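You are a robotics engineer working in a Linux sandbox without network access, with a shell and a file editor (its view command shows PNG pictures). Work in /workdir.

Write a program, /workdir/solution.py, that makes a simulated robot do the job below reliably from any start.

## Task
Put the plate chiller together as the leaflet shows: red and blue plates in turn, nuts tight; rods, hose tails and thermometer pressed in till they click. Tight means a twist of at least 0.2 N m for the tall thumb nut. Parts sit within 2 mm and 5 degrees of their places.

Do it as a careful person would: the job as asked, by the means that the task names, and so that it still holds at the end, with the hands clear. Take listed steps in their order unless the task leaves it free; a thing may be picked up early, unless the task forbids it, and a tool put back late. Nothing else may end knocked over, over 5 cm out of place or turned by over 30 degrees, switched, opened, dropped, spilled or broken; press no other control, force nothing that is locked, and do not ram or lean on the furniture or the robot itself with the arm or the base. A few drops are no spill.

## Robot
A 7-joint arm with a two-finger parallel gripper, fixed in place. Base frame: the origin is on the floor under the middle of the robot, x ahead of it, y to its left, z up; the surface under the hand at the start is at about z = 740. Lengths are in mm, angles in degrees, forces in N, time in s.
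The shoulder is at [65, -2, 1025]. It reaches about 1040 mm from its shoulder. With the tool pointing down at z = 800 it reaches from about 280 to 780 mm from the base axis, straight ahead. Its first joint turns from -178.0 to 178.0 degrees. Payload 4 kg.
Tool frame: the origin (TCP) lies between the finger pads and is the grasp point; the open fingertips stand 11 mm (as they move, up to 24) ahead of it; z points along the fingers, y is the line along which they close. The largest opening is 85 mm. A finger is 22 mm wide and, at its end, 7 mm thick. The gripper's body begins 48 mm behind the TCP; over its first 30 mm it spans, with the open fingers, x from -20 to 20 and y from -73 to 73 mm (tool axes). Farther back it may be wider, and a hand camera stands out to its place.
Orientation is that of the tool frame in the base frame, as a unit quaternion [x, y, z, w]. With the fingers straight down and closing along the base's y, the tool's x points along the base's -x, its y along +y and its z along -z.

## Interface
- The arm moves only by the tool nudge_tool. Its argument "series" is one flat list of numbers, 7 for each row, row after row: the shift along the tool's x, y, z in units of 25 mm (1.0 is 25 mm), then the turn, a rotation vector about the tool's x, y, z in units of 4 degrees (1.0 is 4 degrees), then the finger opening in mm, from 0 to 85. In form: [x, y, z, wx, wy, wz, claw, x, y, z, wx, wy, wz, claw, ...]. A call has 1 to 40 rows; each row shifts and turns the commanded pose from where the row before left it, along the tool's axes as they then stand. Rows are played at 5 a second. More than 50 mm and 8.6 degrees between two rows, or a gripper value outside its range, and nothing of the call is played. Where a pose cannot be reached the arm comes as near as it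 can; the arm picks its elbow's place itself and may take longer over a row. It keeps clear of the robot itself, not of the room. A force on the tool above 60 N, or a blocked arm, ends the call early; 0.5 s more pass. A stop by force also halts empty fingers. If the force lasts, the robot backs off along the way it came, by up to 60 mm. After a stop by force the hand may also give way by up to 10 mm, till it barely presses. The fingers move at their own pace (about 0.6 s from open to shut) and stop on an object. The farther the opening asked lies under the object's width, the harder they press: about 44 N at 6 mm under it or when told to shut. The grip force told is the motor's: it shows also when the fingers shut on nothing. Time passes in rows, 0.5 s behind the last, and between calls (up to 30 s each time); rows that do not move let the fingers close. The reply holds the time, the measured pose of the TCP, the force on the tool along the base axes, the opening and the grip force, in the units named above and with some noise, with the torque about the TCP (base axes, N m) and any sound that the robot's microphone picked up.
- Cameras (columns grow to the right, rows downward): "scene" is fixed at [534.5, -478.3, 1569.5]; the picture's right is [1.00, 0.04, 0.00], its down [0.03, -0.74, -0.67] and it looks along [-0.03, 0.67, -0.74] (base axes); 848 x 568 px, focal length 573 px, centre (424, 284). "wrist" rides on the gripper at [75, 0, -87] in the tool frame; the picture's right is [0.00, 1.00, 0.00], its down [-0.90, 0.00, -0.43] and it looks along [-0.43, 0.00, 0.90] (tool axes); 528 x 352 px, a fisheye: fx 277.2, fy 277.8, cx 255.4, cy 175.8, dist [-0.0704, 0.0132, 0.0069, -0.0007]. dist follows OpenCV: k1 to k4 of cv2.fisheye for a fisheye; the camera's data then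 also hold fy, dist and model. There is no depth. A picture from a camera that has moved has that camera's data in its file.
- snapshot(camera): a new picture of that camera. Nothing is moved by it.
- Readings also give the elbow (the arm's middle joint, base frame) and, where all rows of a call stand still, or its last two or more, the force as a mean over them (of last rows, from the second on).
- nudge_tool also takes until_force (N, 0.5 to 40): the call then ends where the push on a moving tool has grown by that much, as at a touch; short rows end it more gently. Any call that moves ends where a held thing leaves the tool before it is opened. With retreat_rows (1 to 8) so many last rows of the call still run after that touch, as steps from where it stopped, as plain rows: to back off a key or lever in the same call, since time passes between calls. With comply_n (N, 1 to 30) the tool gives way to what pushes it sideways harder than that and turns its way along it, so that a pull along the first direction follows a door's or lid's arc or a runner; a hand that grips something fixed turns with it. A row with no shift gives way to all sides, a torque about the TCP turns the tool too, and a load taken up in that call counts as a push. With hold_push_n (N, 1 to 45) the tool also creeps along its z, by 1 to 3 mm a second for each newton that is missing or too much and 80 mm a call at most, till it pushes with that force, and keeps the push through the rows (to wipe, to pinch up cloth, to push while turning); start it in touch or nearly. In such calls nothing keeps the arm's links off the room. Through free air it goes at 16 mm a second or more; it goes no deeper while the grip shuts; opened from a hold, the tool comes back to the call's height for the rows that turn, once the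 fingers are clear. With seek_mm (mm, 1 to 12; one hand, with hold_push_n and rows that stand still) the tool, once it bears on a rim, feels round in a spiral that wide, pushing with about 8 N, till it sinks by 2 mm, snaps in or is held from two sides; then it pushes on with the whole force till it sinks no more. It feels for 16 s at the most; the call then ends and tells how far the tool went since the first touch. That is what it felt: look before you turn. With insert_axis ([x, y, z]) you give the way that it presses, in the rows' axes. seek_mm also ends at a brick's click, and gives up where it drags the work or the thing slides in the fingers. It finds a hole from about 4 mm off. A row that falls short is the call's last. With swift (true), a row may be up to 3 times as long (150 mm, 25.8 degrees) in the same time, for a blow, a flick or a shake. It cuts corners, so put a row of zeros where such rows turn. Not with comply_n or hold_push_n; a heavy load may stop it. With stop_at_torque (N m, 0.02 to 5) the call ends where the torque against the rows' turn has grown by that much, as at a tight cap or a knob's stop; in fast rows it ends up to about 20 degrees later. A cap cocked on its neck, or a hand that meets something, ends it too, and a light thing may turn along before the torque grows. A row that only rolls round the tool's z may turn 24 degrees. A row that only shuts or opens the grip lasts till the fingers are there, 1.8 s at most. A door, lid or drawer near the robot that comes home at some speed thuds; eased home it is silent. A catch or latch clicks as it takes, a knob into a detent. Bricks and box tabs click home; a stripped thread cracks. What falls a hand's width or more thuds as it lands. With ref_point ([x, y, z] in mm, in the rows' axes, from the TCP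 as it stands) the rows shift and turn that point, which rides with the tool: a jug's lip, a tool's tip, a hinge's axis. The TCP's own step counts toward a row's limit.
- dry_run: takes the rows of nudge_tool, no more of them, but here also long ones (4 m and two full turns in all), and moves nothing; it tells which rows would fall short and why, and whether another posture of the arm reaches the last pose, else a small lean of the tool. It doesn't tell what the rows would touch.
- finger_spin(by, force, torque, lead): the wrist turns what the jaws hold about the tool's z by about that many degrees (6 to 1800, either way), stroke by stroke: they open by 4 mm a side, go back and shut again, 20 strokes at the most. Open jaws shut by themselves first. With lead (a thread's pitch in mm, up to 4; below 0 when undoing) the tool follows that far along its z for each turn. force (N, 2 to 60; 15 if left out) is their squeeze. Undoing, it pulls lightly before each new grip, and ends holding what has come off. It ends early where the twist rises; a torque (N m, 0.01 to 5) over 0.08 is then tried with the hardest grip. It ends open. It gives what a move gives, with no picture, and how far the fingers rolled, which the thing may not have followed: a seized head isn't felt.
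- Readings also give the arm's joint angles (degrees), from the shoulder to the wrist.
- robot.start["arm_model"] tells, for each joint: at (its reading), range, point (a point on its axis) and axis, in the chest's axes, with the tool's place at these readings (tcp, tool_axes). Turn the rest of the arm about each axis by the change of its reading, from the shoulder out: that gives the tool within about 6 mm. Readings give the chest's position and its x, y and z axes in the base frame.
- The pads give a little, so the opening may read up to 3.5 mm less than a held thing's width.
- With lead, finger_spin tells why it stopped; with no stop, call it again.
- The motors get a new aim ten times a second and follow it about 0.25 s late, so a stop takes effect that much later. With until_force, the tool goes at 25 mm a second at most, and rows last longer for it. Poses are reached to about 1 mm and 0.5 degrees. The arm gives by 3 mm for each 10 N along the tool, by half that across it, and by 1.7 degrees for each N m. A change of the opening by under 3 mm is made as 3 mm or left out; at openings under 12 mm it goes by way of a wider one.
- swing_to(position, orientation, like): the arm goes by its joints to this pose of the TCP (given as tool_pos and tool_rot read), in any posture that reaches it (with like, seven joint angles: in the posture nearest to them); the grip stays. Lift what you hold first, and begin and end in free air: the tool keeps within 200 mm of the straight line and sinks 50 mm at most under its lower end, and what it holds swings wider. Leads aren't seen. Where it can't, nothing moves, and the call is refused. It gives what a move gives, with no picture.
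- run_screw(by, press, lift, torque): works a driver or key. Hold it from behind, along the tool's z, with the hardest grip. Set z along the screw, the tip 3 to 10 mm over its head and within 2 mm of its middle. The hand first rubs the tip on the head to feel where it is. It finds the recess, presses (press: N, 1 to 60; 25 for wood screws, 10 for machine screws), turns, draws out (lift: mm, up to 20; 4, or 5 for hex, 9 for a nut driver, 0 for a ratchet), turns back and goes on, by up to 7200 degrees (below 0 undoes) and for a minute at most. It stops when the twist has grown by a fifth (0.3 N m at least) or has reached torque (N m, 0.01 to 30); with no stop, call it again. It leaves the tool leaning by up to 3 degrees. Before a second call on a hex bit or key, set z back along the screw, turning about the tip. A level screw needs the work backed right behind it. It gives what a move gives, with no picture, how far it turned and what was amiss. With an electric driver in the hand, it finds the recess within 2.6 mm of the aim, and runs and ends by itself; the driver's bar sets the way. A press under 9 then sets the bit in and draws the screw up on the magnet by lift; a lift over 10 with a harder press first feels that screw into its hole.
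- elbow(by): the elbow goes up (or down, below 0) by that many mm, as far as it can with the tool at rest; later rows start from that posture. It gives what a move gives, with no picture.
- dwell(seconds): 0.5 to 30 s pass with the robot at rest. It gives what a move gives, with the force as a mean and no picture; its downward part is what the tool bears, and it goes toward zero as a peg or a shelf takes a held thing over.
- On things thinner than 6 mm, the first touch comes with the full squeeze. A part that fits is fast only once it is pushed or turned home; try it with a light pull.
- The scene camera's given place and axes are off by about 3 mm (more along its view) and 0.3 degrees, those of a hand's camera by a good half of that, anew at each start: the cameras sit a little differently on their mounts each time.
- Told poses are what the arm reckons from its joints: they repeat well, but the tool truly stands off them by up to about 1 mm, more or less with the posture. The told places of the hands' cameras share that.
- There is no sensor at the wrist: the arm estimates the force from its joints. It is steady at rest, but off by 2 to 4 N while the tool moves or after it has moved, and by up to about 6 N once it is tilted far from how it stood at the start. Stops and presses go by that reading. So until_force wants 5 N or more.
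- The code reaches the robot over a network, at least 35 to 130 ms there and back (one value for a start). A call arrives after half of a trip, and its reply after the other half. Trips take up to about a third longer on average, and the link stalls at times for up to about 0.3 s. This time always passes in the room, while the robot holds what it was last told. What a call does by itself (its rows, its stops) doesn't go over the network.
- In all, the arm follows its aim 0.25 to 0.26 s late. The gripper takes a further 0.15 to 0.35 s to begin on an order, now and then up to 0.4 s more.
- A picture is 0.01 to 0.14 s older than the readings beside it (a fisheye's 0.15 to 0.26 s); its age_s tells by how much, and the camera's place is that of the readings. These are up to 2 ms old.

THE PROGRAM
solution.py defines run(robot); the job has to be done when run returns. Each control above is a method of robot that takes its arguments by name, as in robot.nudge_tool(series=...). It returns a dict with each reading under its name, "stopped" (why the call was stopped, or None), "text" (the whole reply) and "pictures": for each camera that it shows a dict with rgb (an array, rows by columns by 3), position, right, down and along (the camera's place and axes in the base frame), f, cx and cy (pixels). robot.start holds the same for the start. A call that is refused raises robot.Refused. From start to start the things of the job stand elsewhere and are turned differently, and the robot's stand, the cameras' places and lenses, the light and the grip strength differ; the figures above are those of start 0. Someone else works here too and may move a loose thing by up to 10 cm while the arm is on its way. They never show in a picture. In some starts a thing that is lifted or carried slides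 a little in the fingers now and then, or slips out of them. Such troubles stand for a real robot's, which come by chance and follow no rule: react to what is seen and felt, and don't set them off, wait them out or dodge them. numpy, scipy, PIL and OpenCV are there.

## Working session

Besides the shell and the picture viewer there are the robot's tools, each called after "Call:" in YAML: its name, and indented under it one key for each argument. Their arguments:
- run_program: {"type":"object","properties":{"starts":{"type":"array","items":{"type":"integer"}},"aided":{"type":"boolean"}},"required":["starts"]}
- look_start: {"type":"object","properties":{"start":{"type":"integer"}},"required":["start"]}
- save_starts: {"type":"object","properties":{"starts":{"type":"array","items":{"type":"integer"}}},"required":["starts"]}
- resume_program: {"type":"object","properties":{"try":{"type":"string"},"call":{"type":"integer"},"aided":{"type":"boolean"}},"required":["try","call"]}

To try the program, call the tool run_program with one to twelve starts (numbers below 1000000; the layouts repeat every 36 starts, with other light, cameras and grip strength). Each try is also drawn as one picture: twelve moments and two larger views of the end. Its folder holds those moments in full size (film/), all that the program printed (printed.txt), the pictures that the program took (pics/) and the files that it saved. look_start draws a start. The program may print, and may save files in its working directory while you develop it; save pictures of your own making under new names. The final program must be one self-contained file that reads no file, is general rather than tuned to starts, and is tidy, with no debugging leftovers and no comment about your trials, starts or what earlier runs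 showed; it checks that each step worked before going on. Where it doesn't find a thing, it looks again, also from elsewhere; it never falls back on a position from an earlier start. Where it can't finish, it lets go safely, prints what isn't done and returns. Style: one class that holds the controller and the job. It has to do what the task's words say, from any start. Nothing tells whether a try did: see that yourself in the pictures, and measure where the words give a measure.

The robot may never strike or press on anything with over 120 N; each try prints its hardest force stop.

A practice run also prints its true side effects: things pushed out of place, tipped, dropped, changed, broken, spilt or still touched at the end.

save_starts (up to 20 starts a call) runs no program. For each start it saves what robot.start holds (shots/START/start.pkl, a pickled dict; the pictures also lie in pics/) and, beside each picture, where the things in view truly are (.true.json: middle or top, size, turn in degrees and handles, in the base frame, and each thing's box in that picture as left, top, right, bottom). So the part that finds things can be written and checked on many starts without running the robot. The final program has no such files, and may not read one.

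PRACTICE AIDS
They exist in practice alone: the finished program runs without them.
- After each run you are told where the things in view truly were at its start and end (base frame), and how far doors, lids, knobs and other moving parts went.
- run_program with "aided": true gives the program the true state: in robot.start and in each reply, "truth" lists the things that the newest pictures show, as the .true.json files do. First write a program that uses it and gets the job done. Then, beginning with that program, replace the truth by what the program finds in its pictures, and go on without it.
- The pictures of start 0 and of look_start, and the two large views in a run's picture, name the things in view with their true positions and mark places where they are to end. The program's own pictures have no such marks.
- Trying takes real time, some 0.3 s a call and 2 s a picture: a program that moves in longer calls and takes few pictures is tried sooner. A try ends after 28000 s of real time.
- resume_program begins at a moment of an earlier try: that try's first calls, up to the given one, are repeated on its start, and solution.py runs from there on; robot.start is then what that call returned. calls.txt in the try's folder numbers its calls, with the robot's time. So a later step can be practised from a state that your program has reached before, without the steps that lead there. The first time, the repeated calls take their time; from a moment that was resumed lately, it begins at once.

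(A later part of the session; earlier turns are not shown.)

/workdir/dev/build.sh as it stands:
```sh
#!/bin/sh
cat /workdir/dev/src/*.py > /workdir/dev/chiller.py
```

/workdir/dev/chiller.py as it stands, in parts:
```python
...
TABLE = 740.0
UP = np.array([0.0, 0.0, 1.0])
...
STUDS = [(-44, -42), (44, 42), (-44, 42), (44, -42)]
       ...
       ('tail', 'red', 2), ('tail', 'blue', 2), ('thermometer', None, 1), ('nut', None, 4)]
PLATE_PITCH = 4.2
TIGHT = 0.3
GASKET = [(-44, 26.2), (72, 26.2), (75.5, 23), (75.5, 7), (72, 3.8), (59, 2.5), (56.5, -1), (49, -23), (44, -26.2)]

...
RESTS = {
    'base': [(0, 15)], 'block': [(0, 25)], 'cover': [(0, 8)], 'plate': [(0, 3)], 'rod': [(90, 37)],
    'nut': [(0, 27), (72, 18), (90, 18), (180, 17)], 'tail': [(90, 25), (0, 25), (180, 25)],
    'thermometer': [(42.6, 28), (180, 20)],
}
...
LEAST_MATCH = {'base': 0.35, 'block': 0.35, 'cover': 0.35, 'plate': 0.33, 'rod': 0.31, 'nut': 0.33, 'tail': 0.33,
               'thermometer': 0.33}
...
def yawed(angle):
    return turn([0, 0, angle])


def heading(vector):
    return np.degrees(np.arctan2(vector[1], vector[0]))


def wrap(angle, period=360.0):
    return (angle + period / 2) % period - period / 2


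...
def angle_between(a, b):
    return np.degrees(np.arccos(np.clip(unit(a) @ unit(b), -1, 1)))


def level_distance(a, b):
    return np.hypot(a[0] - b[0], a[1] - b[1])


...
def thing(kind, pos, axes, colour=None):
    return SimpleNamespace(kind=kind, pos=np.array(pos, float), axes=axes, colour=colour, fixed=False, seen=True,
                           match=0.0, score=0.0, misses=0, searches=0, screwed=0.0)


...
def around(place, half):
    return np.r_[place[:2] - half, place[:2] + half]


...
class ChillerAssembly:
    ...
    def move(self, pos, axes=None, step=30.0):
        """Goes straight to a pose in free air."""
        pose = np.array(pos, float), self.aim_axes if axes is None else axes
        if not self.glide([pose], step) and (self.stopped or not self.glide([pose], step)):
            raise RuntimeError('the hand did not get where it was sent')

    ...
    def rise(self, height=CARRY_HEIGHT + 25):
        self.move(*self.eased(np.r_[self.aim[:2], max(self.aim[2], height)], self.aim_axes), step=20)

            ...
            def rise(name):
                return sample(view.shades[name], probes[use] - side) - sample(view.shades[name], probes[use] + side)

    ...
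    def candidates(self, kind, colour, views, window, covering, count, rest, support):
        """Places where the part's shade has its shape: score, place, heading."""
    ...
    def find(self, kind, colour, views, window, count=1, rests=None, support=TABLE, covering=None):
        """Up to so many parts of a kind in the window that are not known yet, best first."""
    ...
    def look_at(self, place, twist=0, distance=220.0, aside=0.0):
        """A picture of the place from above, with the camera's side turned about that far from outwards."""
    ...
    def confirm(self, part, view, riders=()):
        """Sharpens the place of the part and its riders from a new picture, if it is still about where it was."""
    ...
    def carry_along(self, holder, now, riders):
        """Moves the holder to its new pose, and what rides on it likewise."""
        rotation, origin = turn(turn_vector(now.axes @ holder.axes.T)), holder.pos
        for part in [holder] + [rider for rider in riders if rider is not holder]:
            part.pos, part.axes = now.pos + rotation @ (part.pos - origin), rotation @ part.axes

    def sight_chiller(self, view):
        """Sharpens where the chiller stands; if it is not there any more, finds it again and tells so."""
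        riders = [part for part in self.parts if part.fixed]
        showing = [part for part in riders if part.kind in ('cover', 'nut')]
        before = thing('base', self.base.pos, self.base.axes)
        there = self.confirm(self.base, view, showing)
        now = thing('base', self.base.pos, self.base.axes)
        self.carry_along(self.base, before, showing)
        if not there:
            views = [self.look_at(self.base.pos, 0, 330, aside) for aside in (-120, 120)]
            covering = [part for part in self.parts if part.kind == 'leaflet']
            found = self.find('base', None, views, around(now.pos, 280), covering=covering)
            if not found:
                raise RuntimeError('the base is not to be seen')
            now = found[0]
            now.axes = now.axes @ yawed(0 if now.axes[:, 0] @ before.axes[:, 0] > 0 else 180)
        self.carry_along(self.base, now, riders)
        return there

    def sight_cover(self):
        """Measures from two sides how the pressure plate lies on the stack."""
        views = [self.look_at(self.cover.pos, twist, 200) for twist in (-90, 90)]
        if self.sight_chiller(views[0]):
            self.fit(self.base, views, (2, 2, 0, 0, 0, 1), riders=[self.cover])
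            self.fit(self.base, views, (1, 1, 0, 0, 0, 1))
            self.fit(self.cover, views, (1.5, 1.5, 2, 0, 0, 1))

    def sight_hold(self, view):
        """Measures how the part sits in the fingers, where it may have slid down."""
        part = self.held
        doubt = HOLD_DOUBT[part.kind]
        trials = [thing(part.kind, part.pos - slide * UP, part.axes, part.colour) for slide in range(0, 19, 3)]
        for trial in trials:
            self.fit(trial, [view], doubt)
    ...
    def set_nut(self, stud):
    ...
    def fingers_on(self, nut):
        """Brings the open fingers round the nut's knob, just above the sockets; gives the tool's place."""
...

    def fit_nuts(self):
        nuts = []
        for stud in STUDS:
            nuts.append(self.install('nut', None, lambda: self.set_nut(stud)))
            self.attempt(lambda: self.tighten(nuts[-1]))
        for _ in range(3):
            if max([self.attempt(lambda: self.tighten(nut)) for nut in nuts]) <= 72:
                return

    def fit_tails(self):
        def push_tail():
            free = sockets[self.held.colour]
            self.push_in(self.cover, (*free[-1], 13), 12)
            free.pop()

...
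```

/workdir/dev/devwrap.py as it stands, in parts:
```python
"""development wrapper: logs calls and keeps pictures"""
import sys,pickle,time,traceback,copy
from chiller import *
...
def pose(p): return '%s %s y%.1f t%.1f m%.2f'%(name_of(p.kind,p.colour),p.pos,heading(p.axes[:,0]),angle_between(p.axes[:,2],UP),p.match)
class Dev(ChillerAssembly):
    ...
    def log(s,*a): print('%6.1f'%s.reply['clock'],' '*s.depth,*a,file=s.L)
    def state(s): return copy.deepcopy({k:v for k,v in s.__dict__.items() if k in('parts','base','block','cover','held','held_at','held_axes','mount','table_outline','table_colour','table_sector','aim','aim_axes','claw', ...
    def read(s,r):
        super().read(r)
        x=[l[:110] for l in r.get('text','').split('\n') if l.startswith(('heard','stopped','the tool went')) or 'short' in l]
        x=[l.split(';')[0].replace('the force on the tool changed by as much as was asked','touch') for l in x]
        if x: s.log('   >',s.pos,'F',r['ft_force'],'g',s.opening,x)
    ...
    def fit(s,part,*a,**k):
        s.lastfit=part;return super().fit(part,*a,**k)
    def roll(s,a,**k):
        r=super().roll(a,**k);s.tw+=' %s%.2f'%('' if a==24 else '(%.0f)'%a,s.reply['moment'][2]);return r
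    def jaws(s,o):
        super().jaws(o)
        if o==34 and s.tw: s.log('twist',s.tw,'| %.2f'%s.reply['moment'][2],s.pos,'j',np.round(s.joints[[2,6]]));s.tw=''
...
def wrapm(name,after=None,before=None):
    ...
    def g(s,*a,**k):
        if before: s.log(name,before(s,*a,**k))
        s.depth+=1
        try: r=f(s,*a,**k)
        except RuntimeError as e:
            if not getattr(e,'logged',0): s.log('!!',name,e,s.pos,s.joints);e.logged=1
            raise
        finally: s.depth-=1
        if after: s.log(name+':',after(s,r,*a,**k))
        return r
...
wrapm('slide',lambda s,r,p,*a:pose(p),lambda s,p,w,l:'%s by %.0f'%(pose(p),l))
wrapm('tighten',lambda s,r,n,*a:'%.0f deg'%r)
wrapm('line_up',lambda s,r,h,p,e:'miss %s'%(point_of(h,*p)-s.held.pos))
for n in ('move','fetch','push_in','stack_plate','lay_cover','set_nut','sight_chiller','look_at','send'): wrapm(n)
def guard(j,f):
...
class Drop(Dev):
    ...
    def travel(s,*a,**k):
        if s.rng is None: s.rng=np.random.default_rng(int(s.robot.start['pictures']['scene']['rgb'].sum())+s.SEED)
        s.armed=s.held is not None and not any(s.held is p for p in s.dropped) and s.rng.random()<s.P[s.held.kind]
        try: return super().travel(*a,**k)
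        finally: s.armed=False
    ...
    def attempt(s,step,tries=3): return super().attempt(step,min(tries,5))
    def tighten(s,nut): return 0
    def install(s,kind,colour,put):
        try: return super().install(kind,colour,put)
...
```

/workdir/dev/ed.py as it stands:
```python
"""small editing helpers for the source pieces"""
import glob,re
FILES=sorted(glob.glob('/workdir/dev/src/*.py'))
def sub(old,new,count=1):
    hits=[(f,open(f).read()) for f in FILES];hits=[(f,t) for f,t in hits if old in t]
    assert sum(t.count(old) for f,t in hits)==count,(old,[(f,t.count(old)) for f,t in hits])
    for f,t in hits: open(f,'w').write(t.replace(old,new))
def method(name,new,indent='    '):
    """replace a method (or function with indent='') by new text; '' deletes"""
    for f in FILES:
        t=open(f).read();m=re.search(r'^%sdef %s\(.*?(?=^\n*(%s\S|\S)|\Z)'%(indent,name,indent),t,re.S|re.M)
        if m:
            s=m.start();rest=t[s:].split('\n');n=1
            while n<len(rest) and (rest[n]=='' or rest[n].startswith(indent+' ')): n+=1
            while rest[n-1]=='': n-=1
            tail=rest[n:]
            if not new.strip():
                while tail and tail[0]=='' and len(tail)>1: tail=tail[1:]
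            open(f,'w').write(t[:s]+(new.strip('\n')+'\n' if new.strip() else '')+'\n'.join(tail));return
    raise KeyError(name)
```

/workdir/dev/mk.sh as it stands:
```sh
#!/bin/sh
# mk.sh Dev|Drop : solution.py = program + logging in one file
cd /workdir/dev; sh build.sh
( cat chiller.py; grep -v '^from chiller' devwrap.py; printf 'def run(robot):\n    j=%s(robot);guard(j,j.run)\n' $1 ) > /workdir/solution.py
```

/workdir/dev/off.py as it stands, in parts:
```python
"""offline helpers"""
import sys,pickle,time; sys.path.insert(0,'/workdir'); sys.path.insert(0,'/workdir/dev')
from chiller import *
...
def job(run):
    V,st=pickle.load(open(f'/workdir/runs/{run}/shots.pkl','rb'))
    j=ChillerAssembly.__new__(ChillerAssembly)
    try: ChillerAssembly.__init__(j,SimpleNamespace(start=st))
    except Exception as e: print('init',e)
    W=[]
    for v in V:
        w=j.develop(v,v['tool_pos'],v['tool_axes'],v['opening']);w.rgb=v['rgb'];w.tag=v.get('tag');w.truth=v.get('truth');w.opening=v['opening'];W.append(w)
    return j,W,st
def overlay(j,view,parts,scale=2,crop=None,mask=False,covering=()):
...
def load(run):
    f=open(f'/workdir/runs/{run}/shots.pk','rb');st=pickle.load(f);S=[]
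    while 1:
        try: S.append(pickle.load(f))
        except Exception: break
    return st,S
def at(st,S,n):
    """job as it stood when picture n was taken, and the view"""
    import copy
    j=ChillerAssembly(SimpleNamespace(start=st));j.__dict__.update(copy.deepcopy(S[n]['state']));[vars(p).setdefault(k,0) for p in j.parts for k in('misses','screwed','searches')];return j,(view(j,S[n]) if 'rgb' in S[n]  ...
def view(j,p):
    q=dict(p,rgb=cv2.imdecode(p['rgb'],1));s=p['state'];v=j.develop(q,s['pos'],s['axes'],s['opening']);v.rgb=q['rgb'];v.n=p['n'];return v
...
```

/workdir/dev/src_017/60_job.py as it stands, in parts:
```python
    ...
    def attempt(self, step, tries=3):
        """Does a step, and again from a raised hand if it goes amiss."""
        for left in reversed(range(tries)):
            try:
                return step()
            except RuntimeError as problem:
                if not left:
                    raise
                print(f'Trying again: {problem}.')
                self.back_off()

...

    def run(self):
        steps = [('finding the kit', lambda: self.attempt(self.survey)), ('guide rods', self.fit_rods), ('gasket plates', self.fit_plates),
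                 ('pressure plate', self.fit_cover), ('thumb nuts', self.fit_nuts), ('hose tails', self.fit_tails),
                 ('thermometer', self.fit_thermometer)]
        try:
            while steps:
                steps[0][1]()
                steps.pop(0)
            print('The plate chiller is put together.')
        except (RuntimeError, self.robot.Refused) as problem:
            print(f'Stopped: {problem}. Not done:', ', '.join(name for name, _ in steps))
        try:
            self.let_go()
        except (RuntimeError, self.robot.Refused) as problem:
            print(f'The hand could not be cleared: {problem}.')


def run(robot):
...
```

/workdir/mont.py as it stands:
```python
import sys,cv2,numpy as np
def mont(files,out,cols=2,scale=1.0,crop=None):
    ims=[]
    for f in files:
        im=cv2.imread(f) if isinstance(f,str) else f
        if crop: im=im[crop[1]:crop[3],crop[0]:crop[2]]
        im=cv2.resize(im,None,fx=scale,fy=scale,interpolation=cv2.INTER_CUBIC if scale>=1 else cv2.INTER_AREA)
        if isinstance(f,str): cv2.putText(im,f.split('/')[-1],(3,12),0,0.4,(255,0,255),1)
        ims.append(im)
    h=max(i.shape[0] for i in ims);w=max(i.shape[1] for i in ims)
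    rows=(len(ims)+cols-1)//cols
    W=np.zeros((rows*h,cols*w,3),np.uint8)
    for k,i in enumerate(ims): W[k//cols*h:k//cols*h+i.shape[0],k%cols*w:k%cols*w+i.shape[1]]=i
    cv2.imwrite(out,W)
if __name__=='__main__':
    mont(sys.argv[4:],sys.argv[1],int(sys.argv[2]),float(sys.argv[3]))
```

View /workdir/v/a.png

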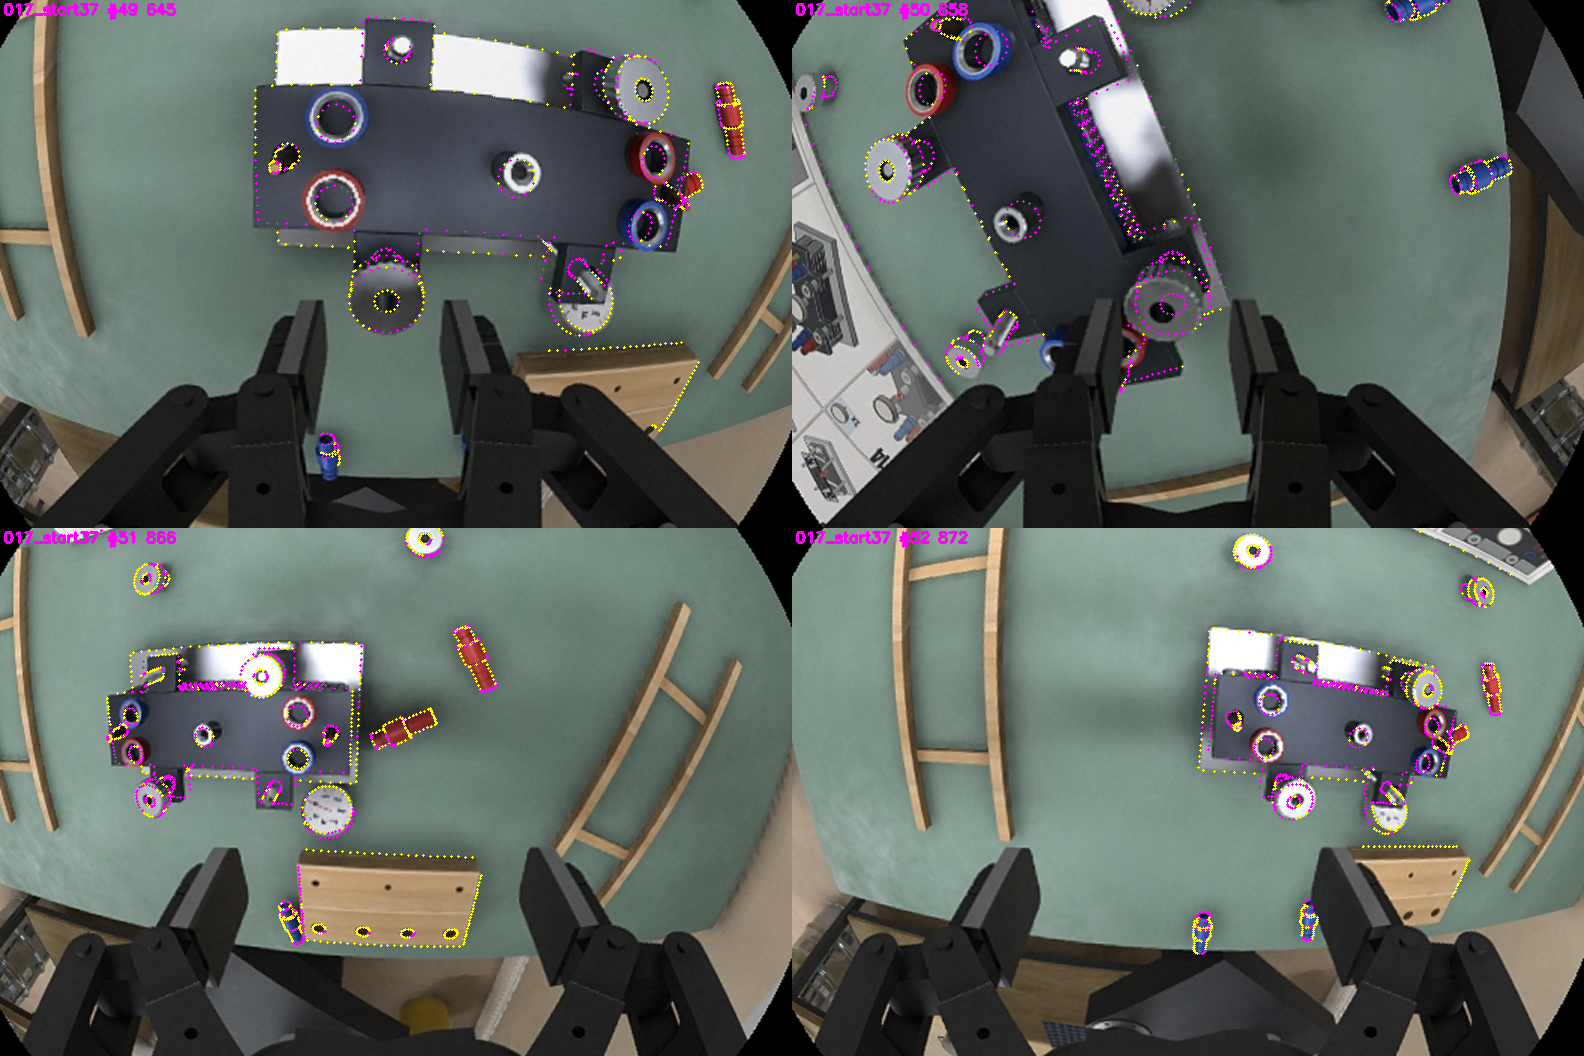

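```bash
cd /workdir/dev; cat > /tmp/e.py <<'E'
import sys; sys.path.insert(0,'/workdir/dev')
from ed import *
method('sight_chiller','''
    def sight_chiller(self, view):
        """Sharpens where the chiller stands; if it is not there any more, finds it again and tells so."""
        riders = [part for part in self.parts if part.fixed]
        showing = [part for part in riders if part.kind in ('cover', 'nut')]
        before, back = copy(self.base), (self.aim, self.aim_axes, self.claw)
        there = self.confirm(self.base, view, showing)
        now = copy(self.base)
        self.carry_along(self.base, before, showing)
        if not there:
            now = self.find_chiller([self.look_at(before.pos, 0, 330, aside) for aside in (-120, 120)], riders)
            there = level_distance(now.pos, before.pos) < 3 and angle_between(now.axes[:, 0], before.axes[:, 0]) < 2
        self.carry_along(self.base, now, riders)
        if there and self.aim is not back[0]:
            self.travel(*back)
        return there

    def find_chiller(self, views, riders):
        """Where the base stands, with all that is on it already."""
        before, found = copy(self.base), []
        covering = [part for part in self.parts if part.kind == 'leaflet' or part is self.held][:1]
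        for score, place, yaw in self.candidates('base', None, views, around(before.pos, 280), covering, 3,
                                                 RESTS['base'][0], TABLE):
            trial = thing('base', np.r_[place, TABLE], before.axes @ yawed(wrap(yaw - heading(before.axes[:, 0]), 180)))
            self.carry_along(self.base, trial, riders)
            if self.fit(self.base, views) > LEAST_MATCH['base']:
                found.append((score * self.base.match, copy(self.base)))
            self.carry_along(self.base, trial, [])
            self.carry_along(self.base, before, riders)
        if not found:
            raise RuntimeError('the base is not to be seen')
        return max(found, key=lambda find: find[0])[1]
''')
sub("covering = [part for part in self.parts if part.kind == 'leaflet' or part is self.held][:1]","covering = [part for part in self.parts if part.kind == 'leaflet']")
method('tighten','''
    def stroke(self, place, steps):
        """Grips the nut anew and turns it on by a stroke in so many steps, or till it is tight; tells whether it is."""
        self.roll(self.joints[6] - STROKE / 2)
        self.move(place)
        self.jaws(0)
        if not 21 < self.opening < 28:
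            raise RuntimeError('the fingers missed the thumb nut')
        self.move(place - 1.2 * UP)
        peaks = 0
        for _ in range(steps):
            if peaks < 2:
                self.roll(STROKE / steps)
                peaks += self.reply['moment'][2] > TIGHT
        self.jaws(34)
        return peaks == 2

    def run_down(self, nut):
        """Screws a nut down to just above the pressure plate."""
        place = self.fingers_on(nut)
        while nut.screwed < FREE_RUN:
            self.stroke(place, 1)
            self.note_stroke(nut)
        self.fingers_off()

    def tighten(self, nut):
        """Gives a nut one stroke with the twist watched; tells whether it is tight."""
        tight = self.stroke(self.fingers_on(nut), 9)
        self.note_stroke(nut)
        self.fingers_off()
        return tight

    def note_stroke(self, nut):
        nut.screwed += STROKE
        nut.pos = np.r_[nut.pos[:2], max(nut.pos[2] - THREAD_PITCH * STROKE / 360, self.cover.pos[2] + 9)]

    def fingers_off(self):
        self.rise(TABLE + 126)
        self.roll(self.joints[6] - 20)
''')
method('fit_nuts','''
    def fit_nuts(self):
        """All nuts are run down first and then tightened crosswise by turns, so that the pressure plate stays level."""
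        nuts = []
        for stud in STUDS:
            nuts.append(self.install('nut', None, lambda: self.set_nut(stud)))
            self.attempt(lambda: self.run_down(nuts[-1]))
        for _ in range(3):
            slack = nuts
            for _ in range(10):
                slack = [nut for nut in slack if not self.attempt(lambda: self.tighten(nut))]
            if slack:
                raise RuntimeError('a thumb nut does not get tight')
''')
sub("PLATE_PITCH = 4.2\nTIGHT = 0.3\n","PLATE_PITCH, THREAD_PITCH = 4.2, 1.25\n# Degrees of one stroke on a nut and till a nut meets the pressure plate; the twist that counts as tight.\nSTROKE, FREE_RUN, TIGHT = 216, 1400, 0.3\n")
E
python3 /tmp/e.py; sed -i 's/^import sys,pickle,time,traceback,copy/import sys,pickle,time,traceback\nfrom copy import deepcopy/; s/return copy.deepcopy/return deepcopy/' devwrap.py
python3 - <<'E'
p='/workdir/dev/devwrap.py';t=open(p).read()
t=t.replace("""s.tw+=' %s%.2f'%('' if a==24 else '(%.0f)'%a,s.reply['moment'][2])""","""s.tw+=' %s%.2f'%('' if a==24 else '(%.0f)'%a,s.reply['moment'][2])+('/%.1f'%s.opening if a==24 else '')""")
t=t.replace("wrapm('tighten',lambda s,r,n,*a:'%.0f deg'%r)","wrapm('tighten',lambda s,r,n,*a:'%s %.0f %s j%s'%(r,n.screwed,n.pos,np.round(s.joints[[2,6]])))\nwrapm('find_chiller',lambda s,r,*a:pose(r))")
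t=t.replace("    def tighten(s,nut): return 0\n","    def tighten(s,nut): return True\n    def run_down(s,nut): pass\n")
open(p,'w').write(t)
E
sh build.sh; cat > t1.py <<'E'
from off import *
for run,ns in (('017_start37',(51,52)),('017_start40',(46,47)),('017_start41',(47,48)),('017_start45',(50,51))):
    st,S=load(run);j,_=at(st,S,ns[0]);V=[view(j,S[n]) for n in ns]
    riders=[p for p in j.parts if p.fixed]
    true=j.base.pos.copy();ty=heading(j.base.axes[:,0])
    for sh,dy in (((0,0,0),0),((60,-50,0),25)):
        j.carry_along(j.base,thing('base',true+sh,yawed(ty+dy)),riders)
        b=j.base.pos.copy();c=j.cover.pos.copy()
        n=j.find_chiller(V,riders);print(run,n.pos-true,heading(n.axes[:,0])-ty,round(n.match,2),j.base.pos-b,j.cover.pos-c)
E
OMP_NUM_THREADS=1 python3 t1.py
```

```text
017_start37 [ 0.7 -0.6  0. ] -0.19655713664840846 0.66 [0. 0. 0.] [0. 0. 0.]
017_start37 [ 0.7 -0.6  0. ] -0.19186315324111547 0.67 [0. 0. 0.] [0. 0. 0.]
017_start40 [-0.1 -0.   0. ] -0.21146709899164762 0.68 [0. 0. 0.] [0. 0. 0.]
017_start40 [-0. -0.  0.] -0.20898709884782818 0.67 [0. 0. 0.] [0. 0. 0.]
017_start41 [-0.  0.  0.] -0.10430716412274421 0.55 [0. 0. 0.] [0. 0. 0.]
017_start41 [-0.  0.  0.] -0.09834523403320361 0.57 [0. 0. 0.] [0. 0. 0.]
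017_start45 [-0.3  0.3  0. ] -0.23132832041850548 0.65 [0. 0. 0.] [0. 0. 0.]
017_start45 [-0.3  0.3  0. ] -0.21880889904664258 0.65 [0. 0. 0.] [0. 0. 0.]
```

```bash
cd /workdir/dev; cat > /tmp/e.py <<'E'
import sys; sys.path.insert(0,'/workdir/dev')
from ed import *
method('sight_chiller','''
    def sight_chiller(self, view):
        """Sharpens where the chiller stands; if it is not there any more, finds it again and tells so."""
        riders = [part for part in self.parts if part.fixed]
        showing = [part for part in riders if part.kind in ('cover', 'nut')]
        before, back = copy(self.base), (self.aim, self.aim_axes, self.claw)
        if self.confirm(self.base, view, showing):
            now = copy(self.base)
            self.carry_along(self.base, before, showing)
            self.carry_along(self.base, now, riders)
            return True
        views = [self.look_at(before.pos, 0, 330, aside) for aside in (-120, 120)]
        self.carry_along(self.base, self.find_chiller(views, riders), riders)
        if level_distance(self.base.pos, before.pos) > 3 or angle_between(self.base.axes[:, 0], before.axes[:, 0]) > 2:
            return False
        self.travel(*back)
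        return True
''')
sub("""            except RuntimeError as problem:
                if not left:""","""            except (RuntimeError, ValueError, self.robot.Refused) as problem:
                if not left:""")
method('run','''
    def run(self):
        steps = [('finding the kit', lambda: self.attempt(self.survey)), ('guide rods', self.fit_rods),
                 ('gasket plates', self.fit_plates), ('pressure plate', self.fit_cover), ('thumb nuts', self.fit_nuts),
                 ('hose tails', self.fit_tails), ('thermometer', self.fit_thermometer)]
        try:
            while steps:
                steps[0][1]()
                steps.pop(0)
            print('The plate chiller is put together.')
        except Exception as problem:
            print(f'Stopped: {problem}. Not done:', ', '.join(name for name, _ in steps))
        try:
            self.attempt(self.let_go)
        except Exception as problem:
            print(f'The hand could not be cleared: {problem}.')
''')
E
python3 /tmp/e.py
python3 - <<'E'
p='/workdir/dev/devwrap.py';t=open(p).read()
t=t.replace("""            raise
        finally: s.depth-=1""","""            raise
        except Exception as e:
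            if not getattr(e,'logged',0): s.log('!! BUG',traceback.format_exc());print('BUG',name,repr(e));e.logged=1
            raise
        finally: s.depth-=1""")
t=t.replace("'look_at','send'): wrapm(n)","'look_at','send','run_down','let_go','fit_nuts','fit_tails'): wrapm(n)")
open(p,'w').write(t)
E
sh mk.sh Dev; cd ..; python3 -c "import solution; print('ok')"; tail -30 dev/src/60_job.py
```

```text
ok
    def let_go(self):
        """Sets down whatever is still in the hand, and lifts the hand clear."""
        self.back_off()
        if self.held is not None:
            spot = self.free_spots(self.held)[0]
            low = self.pos + np.r_[spot[:2] - centre(self.held)[:2], TABLE - surface(self.held)[:, 2].min()]
            self.travel(low + 30 * UP, self.aim_axes)
            self.feel(low - 3 * UP)
            self.jaws(self.opening + 16)
        self.rise(TABLE + 220)

    def run(self):
        steps = [('finding the kit', lambda: self.attempt(self.survey)), ('guide rods', self.fit_rods),
                 ('gasket plates', self.fit_plates), ('pressure plate', self.fit_cover), ('thumb nuts', self.fit_nuts),
                 ('hose tails', self.fit_tails), ('thermometer', self.fit_thermometer)]
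        try:
            while steps:
                steps[0][1]()
                steps.pop(0)
            print('The plate chiller is put together.')
        except Exception as problem:
            print(f'Stopped: {problem}. Not done:', ', '.join(name for name, _ in steps))
        try:
            self.attempt(self.let_go)
        except Exception as problem:
            print(f'The hand could not be cleared: {problem}.')


def run(robot):
    ChillerAssembly(robot).run()
```

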